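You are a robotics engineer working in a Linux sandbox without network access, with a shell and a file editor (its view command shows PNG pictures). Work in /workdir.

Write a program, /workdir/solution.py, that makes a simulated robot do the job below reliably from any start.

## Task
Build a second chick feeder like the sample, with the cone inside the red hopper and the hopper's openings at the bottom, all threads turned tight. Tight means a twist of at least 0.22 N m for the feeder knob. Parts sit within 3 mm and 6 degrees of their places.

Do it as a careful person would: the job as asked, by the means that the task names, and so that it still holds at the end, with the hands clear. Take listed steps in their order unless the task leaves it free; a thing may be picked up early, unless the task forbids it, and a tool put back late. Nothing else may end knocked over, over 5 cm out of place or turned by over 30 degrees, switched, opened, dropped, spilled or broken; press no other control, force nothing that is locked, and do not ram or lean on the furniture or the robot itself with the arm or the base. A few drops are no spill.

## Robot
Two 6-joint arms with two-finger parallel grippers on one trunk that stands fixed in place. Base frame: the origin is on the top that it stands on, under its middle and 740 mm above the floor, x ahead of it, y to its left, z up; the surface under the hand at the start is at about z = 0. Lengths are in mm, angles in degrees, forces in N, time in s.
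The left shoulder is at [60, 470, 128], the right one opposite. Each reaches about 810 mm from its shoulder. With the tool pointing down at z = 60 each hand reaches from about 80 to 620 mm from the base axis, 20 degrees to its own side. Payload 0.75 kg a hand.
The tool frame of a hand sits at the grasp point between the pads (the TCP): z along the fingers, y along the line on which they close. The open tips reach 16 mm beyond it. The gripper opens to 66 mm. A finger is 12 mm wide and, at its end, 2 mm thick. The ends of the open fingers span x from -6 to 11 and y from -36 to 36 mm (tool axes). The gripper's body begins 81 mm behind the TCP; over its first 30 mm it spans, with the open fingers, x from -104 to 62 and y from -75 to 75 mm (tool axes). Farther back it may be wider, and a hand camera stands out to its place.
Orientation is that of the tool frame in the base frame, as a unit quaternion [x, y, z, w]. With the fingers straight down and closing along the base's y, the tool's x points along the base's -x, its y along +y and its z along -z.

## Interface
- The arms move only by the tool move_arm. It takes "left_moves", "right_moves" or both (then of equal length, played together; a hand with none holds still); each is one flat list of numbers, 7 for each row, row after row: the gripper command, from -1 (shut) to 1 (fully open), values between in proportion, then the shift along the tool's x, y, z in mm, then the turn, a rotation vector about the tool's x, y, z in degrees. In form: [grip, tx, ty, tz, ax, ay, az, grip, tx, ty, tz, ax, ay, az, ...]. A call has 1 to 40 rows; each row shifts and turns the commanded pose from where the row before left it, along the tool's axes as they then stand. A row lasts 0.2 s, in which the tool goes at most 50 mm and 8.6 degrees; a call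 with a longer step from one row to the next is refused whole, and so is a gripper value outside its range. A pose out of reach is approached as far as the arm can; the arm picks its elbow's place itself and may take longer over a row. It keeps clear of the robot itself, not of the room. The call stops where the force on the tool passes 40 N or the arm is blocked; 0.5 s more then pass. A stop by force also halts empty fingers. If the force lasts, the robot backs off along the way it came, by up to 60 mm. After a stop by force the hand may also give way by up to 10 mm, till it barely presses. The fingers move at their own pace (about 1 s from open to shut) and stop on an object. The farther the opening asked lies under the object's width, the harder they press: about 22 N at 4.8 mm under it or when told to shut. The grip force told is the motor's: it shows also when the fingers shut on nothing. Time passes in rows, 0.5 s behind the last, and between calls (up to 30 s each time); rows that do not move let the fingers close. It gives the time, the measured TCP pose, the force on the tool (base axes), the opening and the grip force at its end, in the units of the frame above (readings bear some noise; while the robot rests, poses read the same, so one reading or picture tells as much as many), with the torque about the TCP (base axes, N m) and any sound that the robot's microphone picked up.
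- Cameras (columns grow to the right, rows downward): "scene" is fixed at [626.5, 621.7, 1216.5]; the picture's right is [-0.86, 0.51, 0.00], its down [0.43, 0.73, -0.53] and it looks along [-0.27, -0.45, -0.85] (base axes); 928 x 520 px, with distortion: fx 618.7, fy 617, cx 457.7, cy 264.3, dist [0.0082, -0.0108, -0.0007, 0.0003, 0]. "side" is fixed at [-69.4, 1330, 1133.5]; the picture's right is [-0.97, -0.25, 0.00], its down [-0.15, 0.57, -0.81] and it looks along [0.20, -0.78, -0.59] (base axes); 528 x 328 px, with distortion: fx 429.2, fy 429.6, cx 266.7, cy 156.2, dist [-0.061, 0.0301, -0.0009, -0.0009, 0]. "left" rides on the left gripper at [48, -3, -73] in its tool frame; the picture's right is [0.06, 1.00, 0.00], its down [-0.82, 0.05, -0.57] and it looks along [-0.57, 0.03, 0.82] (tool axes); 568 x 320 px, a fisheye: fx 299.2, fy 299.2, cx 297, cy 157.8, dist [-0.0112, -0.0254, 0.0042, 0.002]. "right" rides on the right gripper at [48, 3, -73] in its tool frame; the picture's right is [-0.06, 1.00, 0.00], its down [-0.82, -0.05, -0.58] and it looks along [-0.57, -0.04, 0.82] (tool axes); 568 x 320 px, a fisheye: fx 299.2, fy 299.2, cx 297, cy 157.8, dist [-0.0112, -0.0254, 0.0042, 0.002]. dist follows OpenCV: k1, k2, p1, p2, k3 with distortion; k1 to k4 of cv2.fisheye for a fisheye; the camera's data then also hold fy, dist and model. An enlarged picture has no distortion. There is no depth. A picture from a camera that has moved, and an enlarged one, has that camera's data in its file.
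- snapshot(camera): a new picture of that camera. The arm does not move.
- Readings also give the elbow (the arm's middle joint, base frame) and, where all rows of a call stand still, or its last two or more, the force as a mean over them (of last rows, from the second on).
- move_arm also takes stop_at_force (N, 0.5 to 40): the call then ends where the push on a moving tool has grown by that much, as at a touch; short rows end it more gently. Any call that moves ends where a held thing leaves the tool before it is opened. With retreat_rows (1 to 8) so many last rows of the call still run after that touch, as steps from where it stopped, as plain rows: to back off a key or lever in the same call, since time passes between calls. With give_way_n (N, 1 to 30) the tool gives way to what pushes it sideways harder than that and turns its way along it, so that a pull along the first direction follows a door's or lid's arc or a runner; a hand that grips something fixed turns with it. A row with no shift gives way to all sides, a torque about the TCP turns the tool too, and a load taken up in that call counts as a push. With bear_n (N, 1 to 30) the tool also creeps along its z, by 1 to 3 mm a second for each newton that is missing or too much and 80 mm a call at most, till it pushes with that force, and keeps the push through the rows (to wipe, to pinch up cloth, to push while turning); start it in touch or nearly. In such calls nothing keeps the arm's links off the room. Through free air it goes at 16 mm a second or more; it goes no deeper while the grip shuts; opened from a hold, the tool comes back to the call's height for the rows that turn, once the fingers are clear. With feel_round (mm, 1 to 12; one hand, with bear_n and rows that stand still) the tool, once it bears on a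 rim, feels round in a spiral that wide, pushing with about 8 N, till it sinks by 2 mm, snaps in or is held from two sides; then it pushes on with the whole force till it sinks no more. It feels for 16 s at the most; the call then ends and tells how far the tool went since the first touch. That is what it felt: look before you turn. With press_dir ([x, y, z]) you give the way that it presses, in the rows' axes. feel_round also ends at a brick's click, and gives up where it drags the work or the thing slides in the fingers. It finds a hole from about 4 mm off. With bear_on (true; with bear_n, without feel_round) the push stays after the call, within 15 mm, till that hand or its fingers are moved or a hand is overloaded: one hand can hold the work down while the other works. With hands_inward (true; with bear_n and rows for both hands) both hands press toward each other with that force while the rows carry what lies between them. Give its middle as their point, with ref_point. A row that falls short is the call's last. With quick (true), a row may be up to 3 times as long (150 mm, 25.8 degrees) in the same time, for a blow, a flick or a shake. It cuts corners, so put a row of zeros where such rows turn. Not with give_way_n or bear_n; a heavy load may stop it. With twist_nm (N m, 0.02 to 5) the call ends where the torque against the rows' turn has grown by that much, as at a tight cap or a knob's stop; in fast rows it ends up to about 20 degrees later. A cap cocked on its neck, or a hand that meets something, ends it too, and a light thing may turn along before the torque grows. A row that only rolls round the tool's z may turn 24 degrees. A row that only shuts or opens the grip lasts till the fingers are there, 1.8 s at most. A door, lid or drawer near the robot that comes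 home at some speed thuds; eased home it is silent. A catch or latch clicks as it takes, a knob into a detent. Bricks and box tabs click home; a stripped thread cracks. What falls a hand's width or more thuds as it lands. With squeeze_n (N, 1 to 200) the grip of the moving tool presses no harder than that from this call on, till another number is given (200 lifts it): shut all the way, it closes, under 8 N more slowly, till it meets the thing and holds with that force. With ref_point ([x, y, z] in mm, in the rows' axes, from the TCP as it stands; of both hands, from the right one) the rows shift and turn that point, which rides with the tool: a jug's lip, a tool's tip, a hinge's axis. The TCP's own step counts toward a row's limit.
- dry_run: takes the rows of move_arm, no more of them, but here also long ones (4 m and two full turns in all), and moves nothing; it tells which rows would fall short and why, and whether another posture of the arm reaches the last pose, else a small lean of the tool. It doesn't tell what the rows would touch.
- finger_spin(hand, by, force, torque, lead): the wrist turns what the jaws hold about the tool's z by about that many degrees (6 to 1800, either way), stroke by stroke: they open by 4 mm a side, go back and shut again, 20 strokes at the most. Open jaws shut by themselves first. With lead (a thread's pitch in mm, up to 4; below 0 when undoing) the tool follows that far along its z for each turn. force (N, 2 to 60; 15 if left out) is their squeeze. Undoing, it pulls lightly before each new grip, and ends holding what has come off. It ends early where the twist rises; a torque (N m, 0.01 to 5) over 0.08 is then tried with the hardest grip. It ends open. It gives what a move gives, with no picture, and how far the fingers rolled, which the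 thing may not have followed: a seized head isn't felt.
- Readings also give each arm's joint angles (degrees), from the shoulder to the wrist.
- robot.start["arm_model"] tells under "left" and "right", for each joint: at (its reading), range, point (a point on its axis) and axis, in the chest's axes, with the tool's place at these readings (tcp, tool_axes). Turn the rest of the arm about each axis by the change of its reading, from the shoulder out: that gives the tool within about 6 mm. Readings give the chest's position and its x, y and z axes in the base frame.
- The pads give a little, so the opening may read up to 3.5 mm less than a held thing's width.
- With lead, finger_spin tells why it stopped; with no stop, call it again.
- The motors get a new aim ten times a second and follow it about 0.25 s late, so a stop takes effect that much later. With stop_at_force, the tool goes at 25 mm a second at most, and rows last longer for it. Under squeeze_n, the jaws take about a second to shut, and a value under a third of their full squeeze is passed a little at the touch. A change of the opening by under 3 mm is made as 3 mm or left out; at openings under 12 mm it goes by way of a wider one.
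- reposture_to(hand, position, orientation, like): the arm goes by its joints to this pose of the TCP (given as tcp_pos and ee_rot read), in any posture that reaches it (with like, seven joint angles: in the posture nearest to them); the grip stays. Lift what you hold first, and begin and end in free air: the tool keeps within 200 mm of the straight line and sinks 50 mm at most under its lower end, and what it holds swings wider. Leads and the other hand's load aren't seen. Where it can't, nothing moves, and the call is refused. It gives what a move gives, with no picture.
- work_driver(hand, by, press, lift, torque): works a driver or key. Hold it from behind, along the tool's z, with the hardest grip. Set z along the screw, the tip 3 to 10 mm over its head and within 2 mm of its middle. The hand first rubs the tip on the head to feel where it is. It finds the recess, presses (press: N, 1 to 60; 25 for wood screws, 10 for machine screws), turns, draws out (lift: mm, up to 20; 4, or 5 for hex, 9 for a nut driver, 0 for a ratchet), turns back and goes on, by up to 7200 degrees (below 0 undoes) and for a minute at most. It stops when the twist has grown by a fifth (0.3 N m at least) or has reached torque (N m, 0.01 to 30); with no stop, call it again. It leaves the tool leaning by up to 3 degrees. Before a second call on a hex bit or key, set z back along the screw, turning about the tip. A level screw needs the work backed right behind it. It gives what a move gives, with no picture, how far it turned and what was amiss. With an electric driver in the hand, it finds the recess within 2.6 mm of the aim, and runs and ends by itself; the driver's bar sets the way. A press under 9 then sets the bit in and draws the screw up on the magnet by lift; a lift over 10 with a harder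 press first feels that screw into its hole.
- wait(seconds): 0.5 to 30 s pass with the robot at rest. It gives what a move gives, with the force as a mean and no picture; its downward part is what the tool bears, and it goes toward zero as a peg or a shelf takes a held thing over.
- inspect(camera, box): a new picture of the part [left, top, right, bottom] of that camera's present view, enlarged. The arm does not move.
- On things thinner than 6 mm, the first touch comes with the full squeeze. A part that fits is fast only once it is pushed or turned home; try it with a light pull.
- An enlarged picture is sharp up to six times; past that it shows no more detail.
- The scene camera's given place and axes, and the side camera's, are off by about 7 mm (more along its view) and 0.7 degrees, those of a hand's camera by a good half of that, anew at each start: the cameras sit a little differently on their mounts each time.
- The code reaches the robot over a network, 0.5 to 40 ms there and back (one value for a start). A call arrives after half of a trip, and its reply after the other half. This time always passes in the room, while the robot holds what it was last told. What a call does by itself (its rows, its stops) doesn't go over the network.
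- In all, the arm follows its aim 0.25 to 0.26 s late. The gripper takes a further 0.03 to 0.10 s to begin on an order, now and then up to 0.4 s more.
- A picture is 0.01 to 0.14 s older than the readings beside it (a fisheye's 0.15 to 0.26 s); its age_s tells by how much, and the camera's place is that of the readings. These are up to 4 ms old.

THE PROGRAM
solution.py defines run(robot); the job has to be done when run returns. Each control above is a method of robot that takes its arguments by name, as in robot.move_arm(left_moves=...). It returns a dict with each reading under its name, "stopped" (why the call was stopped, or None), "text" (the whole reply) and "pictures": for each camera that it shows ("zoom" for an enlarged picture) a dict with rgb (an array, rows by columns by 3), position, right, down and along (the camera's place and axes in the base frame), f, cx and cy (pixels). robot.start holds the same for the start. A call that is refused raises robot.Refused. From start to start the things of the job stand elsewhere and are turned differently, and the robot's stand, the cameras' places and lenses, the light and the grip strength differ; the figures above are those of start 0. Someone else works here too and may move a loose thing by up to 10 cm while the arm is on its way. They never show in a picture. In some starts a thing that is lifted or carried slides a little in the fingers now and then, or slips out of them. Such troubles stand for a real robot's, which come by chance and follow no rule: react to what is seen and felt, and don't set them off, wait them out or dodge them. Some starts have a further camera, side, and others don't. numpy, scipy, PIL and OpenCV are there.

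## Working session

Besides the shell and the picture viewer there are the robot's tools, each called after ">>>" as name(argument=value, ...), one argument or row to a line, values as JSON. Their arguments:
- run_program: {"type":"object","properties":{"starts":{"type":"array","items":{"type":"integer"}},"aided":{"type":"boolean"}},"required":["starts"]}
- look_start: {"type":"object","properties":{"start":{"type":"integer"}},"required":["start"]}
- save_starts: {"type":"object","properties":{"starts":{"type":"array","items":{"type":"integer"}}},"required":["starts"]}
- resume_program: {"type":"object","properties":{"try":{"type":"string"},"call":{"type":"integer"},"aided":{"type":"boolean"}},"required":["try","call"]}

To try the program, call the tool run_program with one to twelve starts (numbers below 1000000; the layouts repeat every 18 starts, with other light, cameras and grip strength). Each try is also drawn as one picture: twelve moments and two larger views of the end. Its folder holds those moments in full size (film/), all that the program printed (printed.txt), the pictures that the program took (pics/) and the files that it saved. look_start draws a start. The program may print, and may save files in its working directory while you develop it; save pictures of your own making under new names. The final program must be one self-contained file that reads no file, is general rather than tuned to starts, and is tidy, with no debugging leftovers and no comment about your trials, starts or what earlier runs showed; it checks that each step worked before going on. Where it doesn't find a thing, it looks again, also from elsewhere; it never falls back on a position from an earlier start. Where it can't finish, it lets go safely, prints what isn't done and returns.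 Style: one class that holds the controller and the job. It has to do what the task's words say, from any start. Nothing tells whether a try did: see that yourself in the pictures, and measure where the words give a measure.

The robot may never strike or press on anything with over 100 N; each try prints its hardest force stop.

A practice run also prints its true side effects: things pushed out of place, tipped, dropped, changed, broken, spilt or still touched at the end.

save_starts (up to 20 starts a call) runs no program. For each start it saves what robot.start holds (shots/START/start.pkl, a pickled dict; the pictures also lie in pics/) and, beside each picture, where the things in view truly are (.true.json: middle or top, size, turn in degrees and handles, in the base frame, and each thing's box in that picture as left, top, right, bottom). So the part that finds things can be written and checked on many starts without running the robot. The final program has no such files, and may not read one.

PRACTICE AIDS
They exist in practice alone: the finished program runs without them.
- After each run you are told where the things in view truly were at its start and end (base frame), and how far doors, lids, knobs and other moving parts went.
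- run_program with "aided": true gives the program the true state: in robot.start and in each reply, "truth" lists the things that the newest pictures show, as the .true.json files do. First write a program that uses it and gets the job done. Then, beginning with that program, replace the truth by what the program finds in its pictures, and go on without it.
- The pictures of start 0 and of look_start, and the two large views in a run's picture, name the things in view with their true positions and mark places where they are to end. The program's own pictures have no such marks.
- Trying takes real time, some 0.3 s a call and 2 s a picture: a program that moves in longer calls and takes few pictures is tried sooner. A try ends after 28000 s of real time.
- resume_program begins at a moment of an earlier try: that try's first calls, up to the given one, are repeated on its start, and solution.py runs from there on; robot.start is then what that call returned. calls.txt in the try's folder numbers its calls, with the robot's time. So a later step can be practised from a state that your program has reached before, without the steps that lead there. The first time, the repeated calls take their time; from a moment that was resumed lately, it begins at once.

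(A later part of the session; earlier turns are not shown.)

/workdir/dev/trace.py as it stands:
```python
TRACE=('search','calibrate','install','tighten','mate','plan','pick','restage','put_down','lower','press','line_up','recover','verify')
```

```bash
cd /workdir; cat src/c_motion.py src/d_look.py
```

```text
# ----------------------------------------------------------------------- controller and job

class FeederBuilder:
    def __init__(self, robot):
        self.robot = robot
        self.reading = robot.start
        self.lenses = robot.start["pictures"]
        self.arms = {}
        self.things = {}  # poses of the dish, the loose parts, the rack and the sample
        self.slots = []  # places in the rack that still hold a bar
        self.fitted = []  # (name, pose on the dish) of the parts that are in place
        self.sightings = []  # views of the dish, from which the arms' errors are reckoned
        for hand in HANDS:
            shoulder = np.add(robot.start["arm_model"][hand]["point"][1], robot.start["chest position"])
            mount = invert(self.read_pose(hand)) @ camera_of(self.lenses[hand])
            self.arms[hand] = SimpleNamespace(
                shoulder=shoulder, given_mount=mount, seen_mount=mount, mount=mount, offsets=np.zeros(6),
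                aim=backward(shoulder, self.read_pose(hand)), sag=np.zeros(6), sense=np.zeros(6),
                opening=OPEN, held=None)

    # ---- where things are

    def read_pose(self, hand):
        return frame(Rotation.from_quat(self.reading[hand + "_ee_rot"]).as_matrix(), self.reading[hand + "_tcp_pos"])

    def joints(self, hand):
        return backward(self.arms[hand].shoulder, self.read_pose(hand))

    def tool_at(self, hand, joints):
        return forward(self.arms[hand].shoulder, joints + self.arms[hand].offsets)

    def tool(self, hand):
        return self.tool_at(hand, self.joints(hand))

    def joints_for(self, hand, pose):
        return backward(self.arms[hand].shoulder, pose) - self.arms[hand].offsets

    def width(self, hand):
        return self.reading[hand + "_grip_width"]

    def push(self, hand, way=DOWN):
        return -np.dot(self.reading[hand + "_ft_force"], way)

    def bearing(self, hand, point):
        x, y = np.subtract(point[:2], self.arms[hand].shoulder[:2])
        return np.degrees(np.arctan2(y, x))

    def distance(self, hand, point):
        return length(np.subtract(point[:2], self.arms[hand].shoulder[:2]))

    def reaches(self, hand, pose, spare=0.0):
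        joints = self.joints_for(hand, pose)
        return bool(((joints > JOINT_LOW + spare) & (joints < JOINT_HIGH - spare)).all())

    def model(self, name):
        if name == "dish":
            return model_of([("dish", np.eye(4))] + self.fitted)
        if name == "rack":
            return rack_model(self.slots)
        return feeder_model() if name == "sample" else part_model(name)

    def pieces(self, without=None):
        """(name, pose) of all that stands on the table, but for the part at the pose `without`."""
        pieces = [(name, pose @ place) for thing, pose in self.things.items() if pose is not without
                  for name, place in self.model(thing).pieces]
        return [(name, pose) for name, pose in pieces if without is None or not np.allclose(pose, without)]

    def limbs(self, hand):
        """Balls (middle, radius) along the hand and the forearm."""
        arm, tool = self.arms[hand], self.tool(hand)
        azimuth, rise = (self.joints(hand) + arm.offsets)[:2]
        elbow = arm.shoulder + UPPER_ARM * euler("ZY", [azimuth, -rise])[:, 0]
        wrist = carry(tool, (0, 0, -WRIST_TO_TCP))
        balls = [(carry(tool, point), radius) for point, radius in (
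            ((0, 0, -25), 45), ((0, 45, -90), 42), ((0, -45, -90), 42), ((0, 0, -150), 45), ((-75, 0, -130), 40))]
        return balls + [(point, 45) for point in np.linspace(wrist, elbow, 6)]

    def obstacles(self, hand, without=None, both_arms=False):
        columns = [(0, 0, 50, 0, 75), (0, 0, 24, 75, 900)]
        columns += [(*arm.shoulder[:2], 105, 0, 130) for arm in self.arms.values()]
        if both_arms:
            columns += [(x, y, r, z - r, z + r) for (x, y, z), r in self.limbs(OTHER[hand])]
        if "rack" in self.things:
            columns += [(*carry(self.things["rack"], (0, y, 0))[:2], 58, 0, RACK_TOP) for y in (-62, 0, 62)]
        if "sample" in self.things:
            columns.append((*self.things["sample"][:2, 3], 88, 0, 110))
        return columns + [column for name, pose in self.pieces(without) for column in columns_of(name, pose)]

    def hull(self, hand):
        """Points on the hand and on what it holds, in the tool frame."""
        arm = self.arms[hand]
        points = [HAND_BODY, finger_points(max(self.width(hand), arm.opening))]
        if arm.held:
            points.append(carry(arm.held.pose, solid_points(arm.held.name)))
        return np.vstack(points)

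    # ---- moving

    def send(self, hand, aims, **options):
        """Commands the arm through the given joint angles."""
        arm = self.arms[hand]
        last, rows = forward(arm.shoulder, arm.aim), []
        for aim in [*aims, aims[-1]]:
            goal = forward(arm.shoulder, aim)
            step = invert(last) @ goal
            count = int(max(length(step[:3, 3]) / 48, length(vector_of(step)) / 8.4)) + 1
            poses = [between(last, goal, share) for share in np.linspace(0, 1, count + 1)]
            for step in (invert(before) @ after for before, after in zip(poses, poses[1:])):
                rows.append([2 * arm.opening / OPEN - 1, *step[:3, 3], *vector_of(step)])
            last = goal
        arm.aim = aims[-1]
        for first in range(0, len(rows), 40):
            moves = [float(value) for row in rows[first:first + 40] for value in row]
            self.reading = self.robot.move_arm(**{hand + "_moves": moves}, **options)
            if self.reading["stopped"]:
                self.resync(hand)
                return False
        return True

    def resync(self, hand):
        arm = self.arms[hand]
        arm.sense = np.zeros(6)
        arm.aim = self.joints(hand) + arm.sag

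    def follow(self, hand, path, touching=False, **options):
        """Takes the joints through the path, aiming ahead of each by its play and its sag."""
        arm = self.arms[hand]
        anchor, aims = self.joints(hand), []
        for joints in path:
            turning = np.abs(joints - anchor) > 0.06
            arm.sense = np.where(turning, np.sign(joints - anchor), arm.sense)
            anchor = np.where(turning, joints, anchor)
            aims.append(joints + arm.sag + arm.sense * JOINT_PLAY)
        unhindered = self.send(hand, aims, **options)
        if unhindered and not touching:
            arm.sag = np.clip(arm.aim - self.joints(hand) - arm.sense * JOINT_PLAY, -4, 4)
        return unhindered

    def glide(self, hand, goal, pace=12.0, **options):
        """Moves the tool along a straight line, by pace mm a row on average."""
        start = self.tool(hand)
        step = invert(start) @ goal
        rows = int(max(length(step[:3, 3]) / pace, length(vector_of(step)) / 5)) + 3
        shares = np.sin(np.linspace(0, np.pi / 2, rows + 1)[1:])
        return self.follow(hand, [self.joints_for(hand, between(start, goal, s)) for s in shares], **options)

    def advance(self, hand, goal, point, stride=3.0, way=DOWN, slack=0.0, beyond=0.0, push=9.0):
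        """Steps a point of the tool one way to where goal has it, or that far beyond, or till it pushes.

        Each step steers out what the point is off to the side by more than slack. Never turning
        back keeps the joints' friction steady. Returns how far short of its goal the point stays.
        """
        arm, target = self.arms[hand], carry(goal, point)
        miss = target - carry(self.tool(hand), point)
        free, trailing = self.push(hand, way), 0.0
        for _ in range(60):
            gap = miss @ way
            if gap + beyond < 0.7 or (self.push(hand, way) - free > push and trailing > 2) or trailing > 1.1 * push:
                break
            step = min(max(gap / 3, 3), stride, gap + beyond + 0.3)
            aside = (miss - gap * way) * max(0, 1 - slack / (length(miss - gap * way) + 1e-6))
            if not self.shift_aim(hand, step * way + 0.7 * aside):
                return (target - carry(self.tool(hand), point)) @ way
            miss = target - carry(self.tool(hand), point)
            trailing = max(0, trailing + step - 1.1 * (gap - miss @ way))
            if trailing < 1:
                free = (free + self.push(hand, way)) / 2
                arm.sag = arm.aim - self.joints(hand) - arm.sense * JOINT_PLAY
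        return miss @ way

    def rising(self, hand, pose, height):
        """Poses from this one up to the height, drawn in or out as far as the arm's reach asks."""
        poses = [pose]
        outward = euler("z", self.bearing(hand, pose[:3, 3]))[:, 0]
        while poses[-1][2, 3] < height - 1:
            higher = moved(poses[-1], (0, 0, min(20, height - poses[-1][2, 3])))
            options = (moved(higher, shift * outward) for shift in sorted(range(-100, 60, 5), key=abs))
            higher = next((option for option in options if self.reaches(hand, option)), None)
            if higher is None:
                break
            poses.append(higher)
        return poses

    def route(self, hand, goal, height):
        """Joint angles that lead up to the height, across and down to the goal, in steps of a row."""
        up, down = self.rising(hand, self.tool(hand), height), self.rising(hand, goal, height)[::-1]
        start, end = self.joints_for(hand, up[-1]), self.joints_for(hand, down[0])
        rows = int(max(np.abs((end - start) / (3.5, 3.5, 5, 6, 6, 7.5)).max(), 1)) + 1
        across = []
        for share in np.linspace(0, 1, rows + 1)[1:-1]:
            pose = self.tool_at(hand, start + share * (end - start))
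            across.append(self.rising(hand, pose, up[-1][2, 3] + share * (down[0][2, 3] - up[-1][2, 3]))[-1])
        path = [self.joints_for(hand, pose) for pose in up + across + down]
        return path[1:-1] + [path[-1] + share * (path[-2] - path[-1]) for share in (0.4, 0.12, 0)]

    def travel(self, hand, goal):
        """Takes the tool to the goal, clear of all that is known and high over all that may have moved."""
        if not self.reaches(hand, goal, -4):
            raise Setback(f"the {hand} hand can't reach its goal")
        hull, columns, start = self.hull(hand), self.obstacles(hand, both_arms=True), self.tool(hand)
        wanted = min(14, *(clearance(carry(pose, hull), columns) - 3 for pose in (start, goal)))
        high = SAFE_HEIGHT - min(carry(moved(pose, -pose[:3, 3]), hull)[:, 2].min() for pose in (start, goal))
        near = length(goal[:2, 3] - start[:2, 3]) < 90
        best = (-np.inf, None)
        for height in [0, max(start[2, 3], goal[2, 3]) + 25] * bool(near) + [high, high + 40, high + 90, high - 40]:
            path = self.route(hand, goal, height)
            room = min(clearance(carry(self.tool_at(hand, joints), hull), columns) for joints in path)
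            best = max(best, (room, path), key=lambda option: option[0])
            if room >= wanted:
                break
        if best[0] < min(wanted, 3):
            raise Setback(f"the {hand} hand has no free way")
        if not self.follow(hand, best[1]):
            raise Setback(f"the {hand} hand met something on its way")

    def outlook(self, hand, bearing, radius=230.0, tilt=-8.0):
        """A pose high over the table at that bearing from the shoulder, counted toward the middle."""
        axes = euler("z", INWARD[hand] * bearing)
        return frame(pointing(INWARD[hand] * bearing, tilt),
                     self.arms[hand].shoulder * (1, 1, 0) + axes @ (radius, 0, 330))

    def park(self, hand):
        home = self.outlook(hand, 5, 270, 0)
        if length(home[:3, 3] - self.tool(hand)[:3, 3]) > 30:
            self.travel(hand, home)

    def shift_aim(self, hand, shift):
        arm = self.arms[hand]
        aim, shares = forward(arm.shoulder, arm.aim), np.linspace(0, 1, int(length(shift) / 3.5) + 2)[1:]
        return self.send(hand, [backward(arm.shoulder, moved(aim, share * shift)) for share in shares])

    def roll(self, hand, angle, **options):
        """Turns the last joint alone to that angle."""
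        aim = self.arms[hand].aim
        angles = np.linspace(aim[5], angle, int(abs(angle - aim[5]) / 58) + 2)[1:]
        return self.send(hand, [np.r_[aim[:5], angle] for angle in angles], **options)

    def set_opening(self, hand, opening, **options):
        self.arms[hand].opening = float(np.clip(opening, 0, OPEN))
        self.send(hand, [self.arms[hand].aim], **options)

    # ---- looking

    def take_view(self, camera, target=None, radius=0.0):
        """A new picture; with a target, enlarged round a ball there. None if that is out of sight."""
        if target is None:
            picture = self.robot.snapshot(camera=camera)["pictures"][camera]
        else:
            lens = self.lenses[camera]
            eye = self.tool(camera) @ self.arms[camera].mount if camera in HANDS else camera_of(lens)
            x, y, z = carry(invert(eye), target)
            if z < 20:
                return None
            half = max(radius * length((x, y, z)) / z**2, 0.1)
            corners = distort(lens, np.array([x, y]) / z + half * np.array([(-1, -1), (1, -1), (1, 1), (-1, 1)]))
            low = np.maximum(corners.min(0), 0).astype(int)
            high = np.minimum(corners.max(0), lens["rgb"].shape[1::-1]).astype(int)
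            if (high - low).min() < 16:
                return None
            picture = self.robot.inspect(camera=camera, box=[*low.tolist(), *high.tolist()])["pictures"]["zoom"]
        eye, joints = camera_of(picture), None
        if camera in HANDS:
            arm = self.arms[camera]
            joints = backward(arm.shoulder, eye @ invert(arm.given_mount))
            eye = self.tool_at(camera, joints) @ arm.mount
        view = view_of(picture, eye)
        view.joints = joints
        return view

    def look(self, camera, target=None, radius=0.0):
        """A new view in which the robot's own hands are masked."""
        view = self.take_view(camera, target, radius)
        for hand in HANDS if view else ():
            tool, fingers = self.tool(hand), finger_points(self.width(hand))
            if hand == camera:
                tool = view.camera @ invert(self.arms[hand].mount)
            for side in (fingers[fingers[:, 1] > 0], fingers[fingers[:, 1] < 0]):
                blot_out(view, carry(tool, side[side[:, 2] > -30]))
                blot_out(view, carry(tool, side[side[:, 2] < -25]))
            if hand != camera:
                for middle, size in self.limbs(hand)[1:]:
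                    blot_out(view, middle + box_points((-0.75 * size,) * 3, (0.75 * size,) * 3, 99))
        return view

    def screens(self, without=()):
        """What may hide things: all parts on the table and in the hands, but those at the given poses."""
        pieces = self.pieces() + [(arm.held.name, self.tool(hand) @ arm.held.pose)
                                  for hand, arm in self.arms.items() if arm.held]
        return [(name, pose) for name, pose in pieces
                if not any(name == other and np.allclose(pose, place, atol=0.01) for other, place in without)]

    def measure(self, camera, name, guess, span=12.0, doubt=(25, 25, 1.2, 0.4, 0.4, 6), turns=(0,), own=None):
        """Fits a thing near the guess in an enlarged view; None where the picture doesn't bear it out."""
        model = self.model(name)
        size = max(length(carry(place, solid_points(part)) - model.middle).max() for part, place in model.pieces)
        size += 25 * bool(model.lines)
        view = self.look(camera, carry(guess, model.middle), min(size, 125) + span + 4)
        if view is None:
            return None
        own = self.things.get(name, guess) if own is None else own
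        view.screens = self.screens([(part, own @ place) for part, place in model.pieces])
        found = fit(view, model, guess, doubt, span, turns)
        found.view = view
        return found if found.score > 0.55 else None

    def viewpoints(self, hand, target, distances, tilts=(0, 20, 40, -15), turns=(0, 30, -30, 60, -60, 95, -95)):
        """Free poses from which the hand's camera has the target in the clear part of its picture."""
        hull, columns, screens = self.hull(hand), self.obstacles(hand, both_arms=True), self.screens()
        eye, sight = self.arms[hand].mount[:3, 3], euler("y", -21)[:, 2]
        for distance in distances:
            for tilt in tilts:
                for turn in turns:
                    axes = pointing(self.bearing(hand, target) + turn, tilt)
                    pose = frame(axes, target - axes @ (eye + distance * sight))
                    if not self.reaches(hand, pose, 4) or clearance(carry(pose, hull), columns) < 30:
                        continue
                    if not any(screened(SOLIDS[name].profile, carry(invert(place), [target]),
                                        carry(invert(place), carry(pose, eye)), 60)[0]
                               for name, place in screens if name != "dish"):
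                        yield pose

    def face(self, hand, target, distance, alone=True):
        """Takes the hand's camera to where it sees the target well; False if there is no such place."""
        if alone:
            self.make_way(hand, target)
        pose = next(self.viewpoints(hand, target, distance * np.array([1, 1.25, 1.55, 1.9])), None)
        if pose is not None:
            self.travel(hand, pose)
        return pose is not None

    def make_way(self, hand, place):
        """Parks the other hand if it stands anywhere near the place."""
        if min(length(middle[:2] - place[:2]) for middle, _ in self.limbs(OTHER[hand])) < 330:
            self.park(OTHER[hand])

    # ---- finding the parts

    def search_view(self, camera, names, rough):
        """Looks for the named things in one picture and confirms them in enlarged ones."""
        view = self.look(camera)
        for name in names:
            for part, pose in self.screens():
                blot_out(view, carry(pose, solid_points(part)))
            if "rack" in self.things:
                blot_out(view, carry(self.things["rack"], box_points((*-RACK_HALF, 0), (*RACK_HALF, RACK_TOP), 300)))
            model, colour = self.model(name), SOLIDS[name].colour if name in SOLIDS else "wood"
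            small = name in ("cone", "tube", "lid", "knob")
            places = box_points((-60, -720, 0), (700, 720, 0), 3 if small else 6)[::2]
            for score, guess in spot(view, model, colour, places):
                if score < (0.5 if name == "sample" else 0.62):
                    break
                doubt = (30, 30, 20, 4, 4, 8) if rough else (25, 25, 2, 0.6, 0.6, 8)
                turns = {"dish": (0, 17, 34), "ring": (0, 17, 34), "rack": (0, 180)}.get(name, (0,))
                found = self.measure(camera, name, guess, 10 if small else 25, doubt, turns)
                if found and self.is_credible(name, found):
                    self.things[name] = found.pose
                    break

    def is_credible(self, name, found, least_seen=0.8):
        if name == "sample":
            return True
        colour = SOLIDS[name].colour if name in SOLIDS else "wood"
        return (found.score > (0.76 if name == "rack" else 0.68)
                and stands_out(found.view, self.model(name), found.pose, colour, least_seen) > 0.5)

    def search(self, names, rough=False):
        """Looks over the table from one place after another till all the named things are found."""
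        for name in names:
            self.things.pop(name, None)
        for radius, tilt, bearings in ((230, -8, (55, 25, 80, -5)), (380, -5, (40, 65, 15, -15)), (200, 12, (70, 40, 10))):
            for hand in HANDS:
                for bearing in bearings:
                    missing = [name for name in names if name not in self.things]
                    if not set(missing) - {"sample"} and (not missing or radius != 230):
                        return
                    self.park(OTHER[hand])
                    self.travel(hand, self.outlook(hand, bearing, radius, tilt))
                    self.search_view(hand, missing, rough)
        missing = [name for name in names if name not in self.things and name != "sample"]
        if missing:
            raise Setback("can't find the " + ", ".join(missing))

    # ---- calibration

    def sight_fingers(self, hand):
        """Finds where the camera truly sits, from the outline of the fingers against the dish."""
        arm, results = self.arms[hand], []
        for opening in (40, 24):
            self.set_opening(hand, opening)
            view = self.take_view(hand, carry(self.tool(hand), (0, 0, 8)), 50)
            view.camera = arm.given_mount
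            model = finger_model(self.width(hand))
            results.append(max((fit(view, model, frame(position=depth * arm.given_mount[:3, 2]),
                                    (5, 5, 5, 0.4, 0.4, 0.4), 6) for depth in (-8, 0, 8)),
                               key=lambda result: result.score))
        self.set_opening(hand, OPEN)
        tips = [carry(result.pose, (0, 0, FINGERTIP)) for result in results]
        if min(result.score for result in results) < 0.6 or length(tips[0] - tips[1]) > 2:
            return False
        arm.mount = arm.seen_mount = moved(arm.given_mount, (0, 0, FINGERTIP) - np.mean(tips, axis=0))
        return True

    def sight_dish(self, hand, spot_number):
        """Records one view of the dish for the calibration."""
        known = sum(sighting.hand == hand for sighting in self.sightings) >= 3
        found = self.measure(hand, "dish", self.things["dish"], 20 if known else 70, (40, 40, 25, 5, 5, 8),
                             (0,) if known else (0, 17, -17))
        if found is None or found.score < 0.68:
            return False
        self.sightings.append(SimpleNamespace(hand=hand, joints=found.view.joints, spot=spot_number,
                                              seen=invert(found.view.camera) @ found.pose))
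        return True

    def solve_arms(self):
        """Fits joint offsets and camera mounts such that all views show the dish flat at one spot."""
        middle, tip = (0, 0, 28), frame(position=(0, 0, FINGERTIP))
        spots = sorted({sighting.spot for sighting in self.sightings})

        def adopt(values):
            for arm, own in zip(self.arms.values(), values[:24].reshape(2, 12)):
                arm.offsets = own[:6]
                arm.mount = tip @ frame(rotation_of(own[6:9]), own[9:]) @ invert(tip) @ arm.seen_mount

        def dish_in(sighting):
            return self.tool_at(sighting.hand, sighting.joints) @ self.arms[sighting.hand].mount @ sighting.seen

        def misses(values):
            adopt(values)
            rows = []
            for sighting in self.sightings:
                x, y, yaw = values[24:].reshape(-1, 3)[spots.index(sighting.spot)]
                dish = dish_in(sighting)
                turns = dish[0, 2] * 57.3, dish[1, 2] * 57.3, wrap(yaw_of(dish) - yaw, SOCKET_STEP)
                rows.append(np.r_[(carry(dish, middle) - (x, y, 28)) / 0.5, np.divide(turns, 0.15)]
                            * min(1, 300 / length(sighting.seen[:3, 3])))
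            return np.r_[np.ravel(rows), values[:24] / np.tile([2] * 6 + [0.4] * 3 + [0.4] * 3, 2)]

        latest = [dish_in([s for s in self.sightings if s.spot == number][-1]) for number in spots]
        start = np.r_[np.ravel([np.r_[arm.offsets, np.zeros(6)] for arm in self.arms.values()]),
                      np.ravel([(*dish[:2, 3], yaw_of(dish)) for dish in latest])]
        result = least_squares(misses, start, loss="soft_l1", f_scale=2, max_nfev=25)
        adopt(result.x)
        x, y, yaw = result.x[-3:]
        self.things["dish"] = upright(x, y, 0, yaw)
        return np.abs(result.fun[:-24]).reshape(-1, 6).max(1)

    def calibrate(self, hand, count, new_spot=False):
        """Views the dish from very different postures and refits the arms after each view."""
        self.park(OTHER[hand])
        number = max((sighting.spot for sighting in self.sightings), default=0) + new_spot
        fingers_seen = self.arms[hand].seen_mount is not self.arms[hand].given_mount
        visited = []
        for _ in range(2 * count):
            dish = self.things["dish"][:3, 3] + (0, 0, 40)
            poses = [pose for pose in self.viewpoints(hand, dish, (300, 380, 480), turns=(0, 40, -40, 80, -80, 125, -125))
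                     if pose[2, 3] > SAFE_HEIGHT + 25]
            nearest = min((length(pose[:3, 3] - dish) for pose in poses), default=0)
            poses = [pose for pose in poses if length(pose[:3, 3] - dish) < nearest + 130]
            if not poses:
                break
            postures = [self.joints_for(hand, pose) * (2, 1, 1, 1, 1, 0.5) for pose in poses]
            novelty = [min((length(posture - old) for old in visited), default=0) for posture in postures]
            visited.append(postures[np.argmax(novelty)])
            self.travel(hand, poses[np.argmax(novelty)])
            if not self.sight_dish(hand, number):
                number += 1
                self.search(["dish"], rough=True)
                self.park(OTHER[hand])
                continue
            if self.solve_arms()[-1] > 12:
                number = self.sightings[-1].spot = number + 1
                self.solve_arms()
            if not fingers_seen:
                fingers_seen = self.sight_fingers(hand)
                self.solve_arms()
            count -= 1
            if count <= 0 and fingers_seen:
                return
        raise Setback(f"the {hand} hand's camera can't be calibrated")
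```

```bash
cd /workdir; cat src/e_handle.py src/z_job.py
```

```text
    # ---- choosing how to take a part

    def best_heading(self, hand, place, steps, headings, opening, columns):
        """The heading at which the tool, at place @ turn @ step for all steps, has the most room."""
        hull = np.vstack([HAND_BODY, finger_points(opening)])
        best = SimpleNamespace(merit=-np.inf, room=-np.inf, heading=0.0)
        for heading in headings:
            poses = [upright(*place, heading) @ step for step in steps]
            if not all(self.reaches(hand, pose, 2) for pose in poses):
                continue
            room = min(clearance(carry(pose, hull), columns) for pose in poses)
            strain = abs(wrap(heading - self.bearing(hand, place))) / 40
            strain += max(0, 50 - min(self.joints_for(hand, pose)[2] for pose in poses)) / 4
            if min(room, 14) - strain > best.merit:
                best = SimpleNamespace(merit=min(room, 14) - strain, room=room, heading=heading)
        return best

    def headings(self, hand, place):
        return self.bearing(hand, place) + np.arange(-135, 136, 15)

    def grips(self, name, tilts=None):
        """Poses of the tool in the frame of the part, which is counted as turned to the tool's heading."""
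        grip = GRIPS[name]
        return [frame(pointing(0, tilt), (0, aside, grip.height)) @ frame(position=(0, 0, -PINCH))
                for tilt in tilts or grip.tilts for aside in grip.asides]

    def way_in(self, name):
        """How far the tool stays back, along its fingers, for them to be over the part."""
        return min(SOLIDS[name].height - GRIPS[name].height, 60) + FINGERTIP - PINCH + 9

    def pick_heading(self, hand, name, pose, grip, without=None):
        steps = [grip @ frame(position=(0, 0, -back)) for back in (0, 20, self.way_in(name) + 35)]
        headings = self.headings(hand, pose[:3, 3])
        columns = self.obstacles(hand, pose if without is None else without)
        if name == "dish":
            columns += columns_of(name, pose)[:1]
        return self.best_heading(hand, pose[:3, 3], steps + [moved(grip, (0, 0, 35))], headings,
                                 GRIPS[name].opening, columns)

    def seat_heading(self, hand, name, seat, grip, headings=None, short=0.0):
        top = (ENTRY[name] if name == "bar" else ROD_TOP) + 14 - seat[2, 3]
        steps = [moved(grip, (0, 0, z)) for z in (short, (short + top) / 2, top)]
        steps.append(steps[0] @ frame(position=(0, 0, -self.way_in(name))))
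        headings = self.headings(hand, seat[:3, 3]) if headings is None else headings
        return self.best_heading(hand, seat[:3, 3], steps, headings, min(GRIPS[name].width + 6, OPEN),
                                 self.obstacles(hand))

    # ---- taking and holding

    def is_holding(self, hand):
        held = self.arms[hand].held
        return held is not None and -4.5 < self.width(hand) - GRIPS[held.name].width < 2

    def pick(self, hand, name, pose, grip, heading, short=0):
        """Takes the upright part from about that pose and lifts it clear."""
        arm, twist = self.arms[hand], heading - yaw_of(pose)
        self.set_opening(hand, GRIPS[name].opening)

        def grasp(back):
            turned = yaw_of(pose) + twist if name == "ring" else heading
            return upright(*pose[:3, 3], turned) @ grip @ frame(position=(0, 0, -back))

        self.make_way(hand, pose[:3, 3])
        self.travel(hand, grasp(self.way_in(name) + 35))
        pose = self.locate(hand, name, pose)
        for back in (18, 6):
            self.glide(hand, grasp(self.way_in(name) + back), 6)
        pose = self.locate(hand, name, pose)
        if self.advance(hand, grasp(0), (0, 0, PINCH), 8, grasp(0)[:3, 2]) > 3:
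            self.let_go(hand, name)
            raise Setback(f"the fingers didn't get round the {name}")
        part = upright(*pose[:3, 3], yaw_of(pose) if name == "ring" else heading)
        self.set_opening(hand, 0)
        arm.held = SimpleNamespace(name=name, pose=invert(self.tool(hand)) @ part, grip=grip, short=short,
                                   twist=self.twist(name, pose, heading))
        if not self.is_holding(hand):
            self.let_go(hand, name)
            raise Setback(f"the fingers didn't close on the {name}")
        if name == "bar":
            self.slots = [slot for slot in self.slots if length(carry(self.things["rack"], (*slot, 0)) - pose[:3, 3]) > 25]
        else:
            del self.things[name]
        self.glide(hand, moved(self.tool(hand), (0, 0, 6 if name == "dish" else 32)), 4)

    def locate(self, hand, name, pose):
        """The pose of a part that should stand near this one, from a new picture."""
        if name == "bar":
            rack = self.things["rack"]
            found = self.measure(hand, name, pose, 5, (6, 6, 1.2, 1, 1, 1), own=pose)
            if found is None:
                del self.things["rack"]
                raise Setback("the bar isn't in its slot")
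            self.things["rack"] = moved(rack, found.pose[:3, 3] - pose[:3, 3])
            return self.things["rack"] @ invert(rack) @ pose
        found = self.measure(hand, name, pose)
        if found is None or not (found.score > 0.65 if name == "dish" else self.is_credible(name, found, 0.25)):
            self.things.pop(name)
            raise Setback(f"the {name} isn't where it was")
        self.things[name] = found.pose
        return found.pose

    def check_hold(self, hand):
        """Measures how the part sits between the fingers."""
        arm = self.arms[hand]
        if not self.is_holding(hand):
            raise Setback(f"the {arm.held.name} has slipped out of the fingers")
        model, part = part_model(arm.held.name), SOLIDS[arm.held.name]
        middle = carry(arm.held.pose, model.middle)
        view = self.look(hand, carry(self.tool(hand), middle), max(part.radius, part.height / 3) + 12)
        view.camera = arm.mount
        found = fit(view, model, arm.held.pose, (4, 1.5, 4, 2, 6, 2), 6)
        if found.score > 0.5:
            arm.held.pose = found.pose
        return found.score > 0.5

    def let_go(self, hand, name):
        """Takes the push off, opens the fingers and draws them off the part."""
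        arm = self.arms[hand]
        self.follow(hand, [self.joints(hand)], touching=True)
        self.set_opening(hand, min(GRIPS[name].width + 8, OPEN))
        arm.held = None
        self.glide(hand, self.tool(hand) @ frame(position=(0, 0, -self.way_in(name))), 6)

    # ---- setting down

    def put_down(self, hand, spot, heading):
        """Stands the held part on the table."""
        held = self.arms[hand].held
        place = upright(*spot, 0, heading)
        goal = place @ invert(held.pose)
        if held.name == "dish":
            self.glide(hand, moved(goal, (0, 0, 7)), 6)
        else:
            self.travel(hand, moved(goal, (0, 0, 30)))
            self.check_hold(hand)
            goal = place @ invert(held.pose)
            self.glide(hand, moved(goal, (0, 0, 12)), 5)
        if not self.is_holding(hand):
            raise Setback(f"the {held.name} has slipped out of the fingers")
        self.advance(hand, goal, held.pose[:3, 3], slack=2, beyond=4, push=6)
        self.let_go(hand, held.name)
        self.things[held.name] = place

    # ---- making room and bringing things within reach

    def free_spots(self, radius, without):
        """Spots on the table where something that wide has room, with how much room it has."""
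        spots = box_points((120, -480, 0), (440, 480, 0), 10)[::2, :2]
        x, y, size = np.array(self.obstacles(HANDS[0], without)).T[:3]
        return spots, (np.hypot(spots[:, :1] - x, spots[:, 1:] - y) - size).min(1) - radius

    def awkwardness(self, spot):
        """How far a dish at this spot lies beyond the arms' easy reach."""
        away = {hand: self.distance(hand, spot) for hand in HANDS}
        limits = [min(away.values()) - 500, 190 - length(spot)]
        for name, limit in (("rack", 510), ("ring", 600)):
            if name in self.things:
                limits.append(away[min(HANDS, key=lambda hand: self.distance(hand, self.things[name][:3, 3]))] - limit)
        return np.maximum(limits, 0).sum()

    def place_dish(self):
        """Carries the dish, just off the table, to where the arms can work on it, if it isn't there."""
        dish = self.things["dish"]
        here = dish[:2, 3]
        if self.awkwardness(here) < 45:
            return
        spots, room = self.free_spots(85, dish)
        columns = self.obstacles(HANDS[0], dish)
        costs = [self.awkwardness(spot) + 0.05 * length(spot - here) + max(0, 35 - gap) for spot, gap in zip(spots, room)]
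        wanted = min(clearance(np.array([[*here, 10]]), columns) - 1, 85 + 10)
        for index in np.argsort(costs):
            spot = spots[index]
            if costs[index] > self.awkwardness(here) - 15:
                return
            if room[index] < 10 or clearance(np.linspace((*here, 10), (*spot, 10), 30), columns) < wanted:
                continue
            for grip in self.grips("dish"):
                for hand in HANDS:
                    start = self.pick_heading(hand, "dish", dish, grip)
                    if start.room < 6:
                        continue
                    heading = start.heading + self.bearing(hand, spot) - self.bearing(hand, here)
                    steps = [grip, grip @ frame(position=(0, 0, -self.way_in("dish")))]
                    if self.best_heading(hand, (*spot, 0), steps, [heading], 40, columns).room >= 6:
                        self.pick(hand, "dish", dish, grip, start.heading)
                        self.put_down(hand, spot, heading)
                        self.things["dish"] = upright(*spot, 0, yaw_of(dish) + heading - start.heading)
                        self.calibrate(hand, 4, new_spot=True)
                        self.calibrate(OTHER[hand], 4)
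                        return

    def restage(self, name, seat):
        """Stands a part that no hand can both take and fit where one can."""
        pose, radius = self.things[name], SOLIDS[name].radius
        worker = min(HANDS, key=lambda hand: self.distance(hand, seat[:3, 3]))
        spots, room = self.free_spots(radius, pose)
        costs = [max(0, self.distance(worker, spot) - 470) + 0.1 * length(spot - pose[:2, 3]) + 2 * max(0, 55 - gap)
                 for spot, gap in zip(spots, room)]
        tilts = GRIPS[name].tilts if name == "ring" else (0, 15, 30, 45)
        takes = [(hand, grip, self.pick_heading(hand, name, pose, grip))
                 for grip in self.grips(name, tilts) for hand in HANDS]
        for index in np.argsort(costs)[:120:4]:
            place = upright(*spots[index])
            if room[index] < 15 or length(place[:2, 3] - pose[:2, 3]) < 30:
                continue
            for hand, grip, take in takes:
                leave = take.room > 3 and self.pick_heading(hand, name, place, grip, without=pose)
                if leave and leave.room > 10:
                    self.pick(hand, name, pose, grip, take.heading)
                    self.put_down(hand, spots[index], leave.heading + self.twist(name, pose, take.heading))
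                    return
        raise Setback(f"the {name} is out of reach")

    # ---- the job

    def twist(self, name, pose, heading):
        """The turn of a held part's own frame against the tool's heading."""
        return yaw_of(pose) - heading if name == "ring" else 0.0

    def seat_headings(self, hand, name, twist):
        if name != "ring":
            return None
        dish = self.things["dish"]
        bearing = self.bearing(hand, dish[:3, 3])
        return bearing + wrap(yaw_of(dish) - twist + SOCKET_STEP * np.arange(7) - bearing)

    def next_seat(self, name):
        """Where on the dish the part belongs; bars fill the holes from the far side on."""
        if name != "bar":
            return upright(z=SEAT[name])
        taken = [place[:2, 3] for part, place in self.fitted if part == "bar"]
        free = [socket for socket in SOCKETS if all(length(socket - other) > 1 for other in taken)]
        hand = min(HANDS, key=lambda hand: self.distance(hand, self.things["rack"][:3, 3]))
        socket = max(free, key=lambda socket: self.distance(hand, carry(self.things["dish"], (*socket, 0))))
        return upright(*socket, SEAT[name])

    def plan(self, name, seat):
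        """The best hand, grip and part to fit at the seat, or None."""
        if name == "bar":
            poses = [self.things["rack"] @ upright(*slot, RACK_FOOT) for slot in self.slots]
        else:
            poses = [self.things[name]]
        best = None
        for rank, grip in enumerate(self.grips(name)):
            for hand in HANDS:
                pose = min(poses, key=lambda pose: self.distance(hand, pose[:3, 3]))
                take = self.pick_heading(hand, name, pose, grip)
                if take.room < 3:
                    continue
                twist = self.twist(name, pose, take.heading)
                for short in (0, 10, 20, 30, 40) if name == "cone" else (0,):
                    fit_in = self.seat_heading(hand, name, seat, grip, self.seat_headings(hand, name, twist), short)
                    merit = take.merit + fit_in.merit - rank / len(GRIPS[name].asides) * 2.5 - short / 5
                    if fit_in.room > (-2 if name == "ring" else 3) and (best is None or merit > best.merit):
                        best = SimpleNamespace(merit=merit, hand=hand, pose=pose, grip=grip, short=short,
                                               heading=take.heading, twist=twist)
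        return best

    def watch(self, hand):
        """Has the other hand's camera measure the dish and the held part against each other."""
        held, observer = self.arms[hand].held, OTHER[hand]
        dish = self.measure(observer, "dish", self.things["dish"])
        guess = self.tool(hand) @ held.pose
        part = dish and self.measure(observer, held.name, guess, 8, (6, 6, 6, 4, 4, 4), own=guess)
        if not part:
            return False
        self.things["dish"], held.pose = dish.pose, invert(self.tool(hand)) @ part.pose
        return True

    def mate(self, hand, local):
        """Sets the held part onto its seat."""
        held = self.arms[hand].held
        name, seat = held.name, self.things["dish"] @ local
        choice = self.seat_heading(hand, name, seat, held.grip, self.seat_headings(hand, name, held.twist), held.short)
        if choice.room < -2:
            self.put_aside(hand)
            raise Setback(f"the {hand} hand can't reach the seat of the {name}")
        turn = choice.heading + held.twist - yaw_of(seat)

        def over(height, aside=0):
            seat = self.things["dish"] @ local
            place = upright(*seat[:2, 3], seat[2, 3] + height - local[2, 3], yaw_of(seat) + turn)
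            return place @ frame(position=(0, aside, 0)) @ invert(held.pose)

        self.make_way(hand, seat[:3, 3])
        if name == "bar":
            self.travel(hand, over(ENTRY[name] + 22))
        else:
            asides = [0] if name == "ring" else np.array([1, -1]) * (SOLIDS[name].radius + 28)
            self.travel(hand, max((over(ROD_TOP + 20, aside) for aside in asides),
                                  key=lambda pose: self.joints_for(hand, pose)[2]))
        for attempt in range(5):
            self.check_hold(hand)
            if name == "ring" or attempt > 1:
                if not (self.face(OTHER[hand], seat[:3, 3], 300, alone=False) and self.watch(hand)):
                    self.locate(hand, "dish", self.things["dish"])
            elif name == "bar" or not attempt:
                self.locate(hand, "dish", self.things["dish"])
            if name != "bar" and not attempt:
                self.glide(hand, over(ROD_TOP + 22), 8)
            if name in ("ring", "tube"):
                self.glide(hand, over(ENTRY[name] + 26), 6)
            self.glide(hand, over(ENTRY[name] + 13), 4)
            if name == "ring":
                self.watch(hand)
            self.advance(hand, over(ENTRY[name] + 1), held.pose[:3, 3])
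            if self.advance(hand, over(ENTRY[name] - 6), held.pose[:3, 3], slack=0.5, push=7) < 2:
                return self.seat(hand, over(local[2, 3] + held.short))
            self.glide(hand, over(ENTRY[name] + 24), 4)
        raise Setback(f"the {name} doesn't find its way in")

    def seat(self, hand, goal):
        """Lowers a part that has found its way in till it rests, rocking it where it catches."""
        arm, held = self.arms[hand], self.arms[hand].held
        foot = held.pose[:3, 3]
        if held.name == "knob":
            self.advance(hand, goal, foot, slack=1, push=5)
            return
        for rocking in (0, 3, 4, 5):
            if rocking:
                for angle in np.array([1, -2, 2, -2, 1]) * rocking * (0.4 if held.name == "ring" else 1):
                    self.roll(hand, arm.aim[5] + angle)
            gap = (carry(self.tool(hand), foot) - carry(goal, foot))[2]
            if gap > 1.5 and self.push(hand) < 16:
                gap = self.advance(hand, goal, foot, 10, slack=1.2, beyond=0 if held.short else 1.5, push=6)
            if gap < 1.5:
                return

    def check_seat(self, hand, name, local):
        """How far over its seat the part stands; None if it isn't seen there."""
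        seat = self.things["dish"] @ local
        found = self.measure(hand, name, seat, 6, (1.5, 1.5, 8, 2, 2, 2), own=seat)
        return found.pose[2, 3] - seat[2, 3] if found and found.score > 0.62 else None

    # ---- the knob

    def regrip(self, hand, angle):
        """Lets the knob go, rolls to the angle and takes it again where it now stands."""
        arm = self.arms[hand]
        knob = self.tool(hand) @ arm.held.pose
        self.follow(hand, [self.joints(hand)], touching=True)
        self.set_opening(hand, GRIPS["knob"].opening)
        self.roll(hand, angle)
        found = self.measure(hand, "knob", knob, 8, (6, 6, 6, 0.6, 0.6, 1), own=self.tool(hand) @ arm.held.pose)
        if found:
            knob = upright(*found.pose[:3, 3], yaw_of(self.tool(hand)) + 180)
            self.things["dish"][:2, 3] = knob[:2, 3]
            goal = knob @ arm.held.grip
            miss = goal[:3, 3] - self.tool(hand)[:3, 3]
            if length(miss[:2]) > 2 or miss[2] > 1.5:
                self.glide(hand, moved(goal, (0, 0, 12)), 4)
            self.advance(hand, goal, (0, 0, PINCH))
        self.set_opening(hand, 0)
        arm.held.pose = invert(self.tool(hand)) @ knob
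        if not self.is_holding(hand):
            raise Setback("the knob isn't between the fingers")

    def twist_home(self, hand):
        """Turns the seated knob in small steps, bearing on it to keep the dish still. Returns the twist."""
        arm, widths = self.arms[hand], {}
        self.regrip(hand, -60)
        for angle in (-49, -38, -27, None):
            widths[arm.aim[5]] = self.width(hand)
            self.set_opening(hand, 42)
            self.roll(hand, min(widths, key=widths.get) if angle is None else angle)
            self.set_opening(hand, 0)
        lowest, twists = self.tool(hand)[2, 3] - 7, [0.0]
        while len(twists) < 25 and min(twists[-2:]) < FULL_TWIST and self.tool(hand)[2, 3] > lowest:
            for _ in range(5):
                if self.push(hand) < 9 and self.tool(hand)[2, 3] > lowest:
                    self.shift_aim(hand, 1.3 * DOWN)
            self.roll(hand, arm.aim[5] + 3)
            twists.append(self.reading[hand + "_moment"][2])
            if self.width(hand) > min(widths.values()) + 1.3:
                break
        self.roll(hand, arm.aim[5] - 3)
        return np.sort(twists)[-2]

    def tighten(self, hand):
        """Runs the knob down its thread, stroke by stroke, and turns it tight."""
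        twists = []
        for _ in range(18):
            if not self.roll(hand, 150, twist_nm=SEATED_TWIST) or self.reading[hand + "_moment"][2] > 0.14:
                twists.append(self.twist_home(hand))
                if twists[-1] >= FULL_TWIST or (len(twists) > 1 and max(twists) >= LEAST_TWIST):
                    return
            self.regrip(hand, -150)
        raise Setback("the knob doesn't come tight")

    # ---- the whole

    def put_aside(self, hand):
        raise Setback("not yet")

    def install(self, name):
        if not self.fitted:
            self.place_dish()
        local = self.next_seat(name)
        hand = next((hand for hand in HANDS if self.arms[hand].held), None)
        if hand is None:
            plan = self.plan(name, self.things["dish"] @ local)
            if plan is None and name != "bar":
                self.restage(name, self.things["dish"] @ local)
                plan = self.plan(name, self.things["dish"] @ local)
            if plan is None:
                raise Setback(f"no hand can fit the {name}")
            hand = plan.hand
            self.pick(hand, name, plan.pose, plan.grip, plan.heading, plan.short)
        self.mate(hand, local)
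        if name == "knob":
            self.park(OTHER[hand])
            self.tighten(hand)
        self.let_go(hand, name)
        self.check_seat(hand, name, local)
        self.fitted.append((name, local))

    def recover(self, name):
        """Frees a hand that has lost its load and finds again what isn't where it was."""
        for hand, arm in self.arms.items():
            if arm.held and not self.is_holding(hand):
                lost = arm.held.name
                self.let_go(hand, lost)
                raise RuntimeError(f"dropped {lost}")
        wanted = ["dish", "rack" if name == "bar" else name]
        if any(arm.held for arm in self.arms.values()):
            wanted.pop()
        missing = [thing for thing in wanted if thing not in self.things]
        if missing:
            self.search(missing)

    def survey(self):
        self.slots = list(RACK_SLOTS)
        self.search(["dish"], rough=True)
        for hand in sorted(HANDS, key=lambda hand: self.distance(hand, self.things["dish"][:3, 3])):
            self.calibrate(hand, 8)
        self.search(["sample", "ring", "rack", "tube", "lid", "cone", "knob"])

    def build(self):
        if not self.sightings:
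            self.survey()
        for name in ORDER[len(self.fitted):]:
            for attempt in range(3):
                try:
                    if attempt:
                        self.recover(name)
                    self.install(name)
                    break
                except Setback as setback:
                    print(f"{name}: {setback}")
            else:
                return
        for hand in HANDS:
            self.park(hand)
        print("done")


def run(robot):
    FeederBuilder(robot).build()
```

```bash
cd /workdir; cat dev/build.py dev/tail.py dev/x3.py dev/L dev/fits.py dev/ed.py; ls runs | tail -5; nproc
```

```text
"""usage: build.py final | build.py EXPERIMENT.py [state.pkl]"""
import sys,glob,base64,re
src=''.join(open(f).read() for f in sorted(glob.glob('/workdir/src/*.py')))
open('/workdir/dev/lib.py','w').write(src)
if sys.argv[1]=='final': out=src
else:
    state=base64.b64encode(open(sys.argv[2],'rb').read()).decode() if len(sys.argv)>2 else ''
    call0=int(re.findall(r'state_(\d+)',sys.argv[2])[0]) if state else 0
    out=src+f'\nSTATE={state!r}\nCALL0={call0}\n'+open('/workdir/dev/trace.py').read()+open('/workdir/dev/'+sys.argv[1]).read()+open('/workdir/dev/tail.py').read()
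compile(out,'solution.py','exec'); open('/workdir/solution.py','w').write(out)

# ===== development only
import pickle, time, traceback, base64, sys
np.set_printoptions(suppress=True, precision=2, linewidth=220)
LOG = open('log.txt', 'w')
T0 = time.time()
def log(*a):
    print(*[round(float(x), 2) if isinstance(x, (float, np.floating)) else x for x in a], file=LOG, flush=True)
def P(T): return f"{T[:3,3].round(1)} yaw {yaw_of(T):.1f} lean {lean_of(T):.1f}"
_fit = fit; NPIC = [0]; LAST = [None]
def fit(view, model, guess, doubt, span=0.0, turns=(0,)):
    r = _fit(view, model, guess, doubt, span, turns)
    name = '+'.join(sorted({n for n, _ in model.pieces})) or 'fingers'
    im = np.clip(view.image * 255, 0, 255).astype(np.uint8); im[view.blind > 0] = im[view.blind > 0] * 0.75 + (0, 0, 30)
    pts, px, ways = trace(view, r.pose, *visible_edges(view, model, r.pose))
    for p in px: cv2.circle(im, (int(p[0] * 16), int(p[1] * 16)), 14, (0, 255, 0), -1, cv2.LINE_AA, 4)
    NPIC[0] += 1; cv2.putText(im, f'{NPIC[0]} {name} {r.score:.2f}', (4, 22), 0, 0.7, (0, 255, 255), 2)
    cv2.imwrite(f'fit{NPIC[0]:03d}.jpg', im[..., ::-1], [cv2.IMWRITE_JPEG_QUALITY, 88])
    log(f'   fit{NPIC[0]}', name, f'{r.score:.2f} n{len(px)}', P(r.pose), 'd', (carry(r.pose, model.middle) - carry(guess, model.middle)).round(1))
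    return r
class Spy:
    def __init__(s, robot): s.r = robot; s.n = 0; s.start = robot.start; s.Refused = robot.Refused; s.truth = robot.start.get('truth', [])
    def __getattr__(s, k):
        def call(**a):
            s.n += 1; o = getattr(s.r, k)(**a)
            if o.get('truth'): s.truth = o['truth']
            if o.get('stopped'): log('   STOPPED', k, o['stopped'])
            for line in o['text'].split('\n'):
                if any(w in line.lower() for w in ('sound', 'heard', 'click', 'thud', 'crack', 'short')): log('   TEXT', s.n, line[:200])
            if k in ('finger_spin',): log('   SPIN', a, [l for l in o['text'].split('\n') if not l.startswith(('left_', 'right_', 'chest', 'truth'))][:6])
            return o
        return call
def traced(cls, name):
    f = getattr(cls, name)
    def g(self, *a, **k):
        show = lambda x: (x[:3,3].round(0) if isinstance(x, np.ndarray) and x.shape == (4, 4) else x if isinstance(x, (str, int, float, list)) and len(str(x)) < 80 else '')
        log(f'[{self.robot.n} t{self.reading["clock"]:.0f}]', name, *[show(x) for x in a])
        if name in SAVE: save(self, name)
        try: r = f(self, *a, **k)
        except (Setback, RuntimeError) as e: log('   RAISED', name, e); raise
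        if name in ('advance', 'pick', 'seat', 'regrip'): state(self, a[0], f'-> {r if r is None else round(r,1)}')
        elif name == 'plan' and r: log('   ->', r.hand, 'tilt', 180 - lean_of(r.grip), 'aside', r.grip[1, 3], 'short', r.short, 'merit', r.merit, 'head', r.heading)
        elif isinstance(r, (bool, np.bool_, float)) and not (r is True or r is np.True_): log('   ->', name, r)
        return r
    setattr(cls, name, g)
def state(b, h, tag=''):
    a = b.arms[h]; log('   ', tag, 'tool', b.tool(h)[:3, 3].round(1), 'F', np.array(b.reading[h + '_ft_force']), 'w', b.width(h), *(['part', P(b.tool(h) @ a.held.pose)] if a.held else []))
def save(self, tag):
    state = {k: v for k, v in self.__dict__.items() if k not in ('robot', 'reading')}
    state['lenses'] = {c: {**l, 'rgb': l['rgb'].shape} for c, l in self.lenses.items()}
    pickle.dump(state, open(f'state_{self.robot.n + CALL0}.pkl', 'wb'))
SAVE = ('install', 'tighten', 'mate', 'recover')
for n in TRACE:
    if hasattr(FeederBuilder, n): traced(FeederBuilder, n)
def report(b):
    for h, a in b.arms.items(): log(h, 'offsets', a.offsets, 'mount', (a.mount[:3, 3] - a.given_mount[:3, 3]))
    for n, T in b.things.items(): log(n, P(T))
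def run(robot):
    spy = Spy(robot)
    if STATE:
        b = FeederBuilder.__new__(FeederBuilder); b.__dict__.update(pickle.loads(base64.b64decode(STATE))); b.robot = spy
        b.lenses = {c: {**l, 'rgb': np.zeros(l['rgb'], np.uint8)} for c, l in b.lenses.items()}
        b.reading = robot.start if 'left_tcp_pos' in robot.start else robot.wait(seconds=0.5)
        for a in b.arms.values():
            if a.seen_mount is a.given_mount: a.seen_mount = a.given_mount.copy()
    else: b = FeederBuilder(spy)
    try: experiment(b)
    except Exception:
        log(traceback.format_exc()); print(traceback.format_exc()[-400:])
    report(b); save(b, 'end'); log('calls', spy.n, 'cpu', time.process_time(), 'wall', time.time() - T0)
TRACE=('search','calibrate','install','tighten','mate','plan','pick','restage','put_down','advance','seat','recover','check_seat','watch','regrip','twist_home')
def experiment(b):
    f=FeederBuilder.roll
    def g(self,hand,angle,**k):
        r=f(self,hand,angle,**k)
        if self.arms[hand].held and self.arms[hand].held.name=='knob' and self.width(hand)<36: log('     roll',round(angle),'z',self.tool(hand)[2,3],'M',self.reading[hand+'_moment'][2],'F',self.push(hand),'w',self.width(hand))
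        return r
    FeederBuilder.roll=g
    b.build()
#!/bin/bash
# L RUN [from-pattern] [lines]
f=$(ls -d /workdir/runs/$1*|head -1)/log.txt
sed -n "/${2:-.}/,\$p" $f | grep -v '^  File\|^    [a-z~^ ]*[\^~]' | sed 's/  */ /g; s/\[ /[/g; s/ \]/]/g' | cut -c1-170 | head -${3:-80}
import sys,glob; sys.path.insert(0,'/workdir/dev')
from mont import mont; from PIL import Image
d=glob.glob('/workdir/runs/'+sys.argv[1]+'*')[0]; idx=eval(sys.argv[2]); cols=int(sys.argv[3]) if len(sys.argv)>3 else 4; w=int(sys.argv[4]) if len(sys.argv)>4 else 400
mont([Image.open(f'{d}/fit{i:03d}.jpg') for i in idx],'/workdir/v/m.png',cols,w)
import os; os.chdir('/workdir')
def sub(f,a,b):
    f='src/'+[x for x in os.listdir('src') if x.startswith(f)][0]
    s=open(f).read(); assert s.count(a)==1,(f,s.count(a),a); open(f,'w').write(s.replace(a,b))
def cut(f,start,end,new):
    f='src/'+[x for x in os.listdir('src') if x.startswith(f)][0]
    s=open(f).read(); assert s.count(start)==1,(s.count(start),start); a=s.index(start); b=s.index(end,a+1) if end else len(s); open(f,'w').write(s[:a]+new+s[b:])
023_start32
024_start32
025_start32
026_start32
027_start32
2
```

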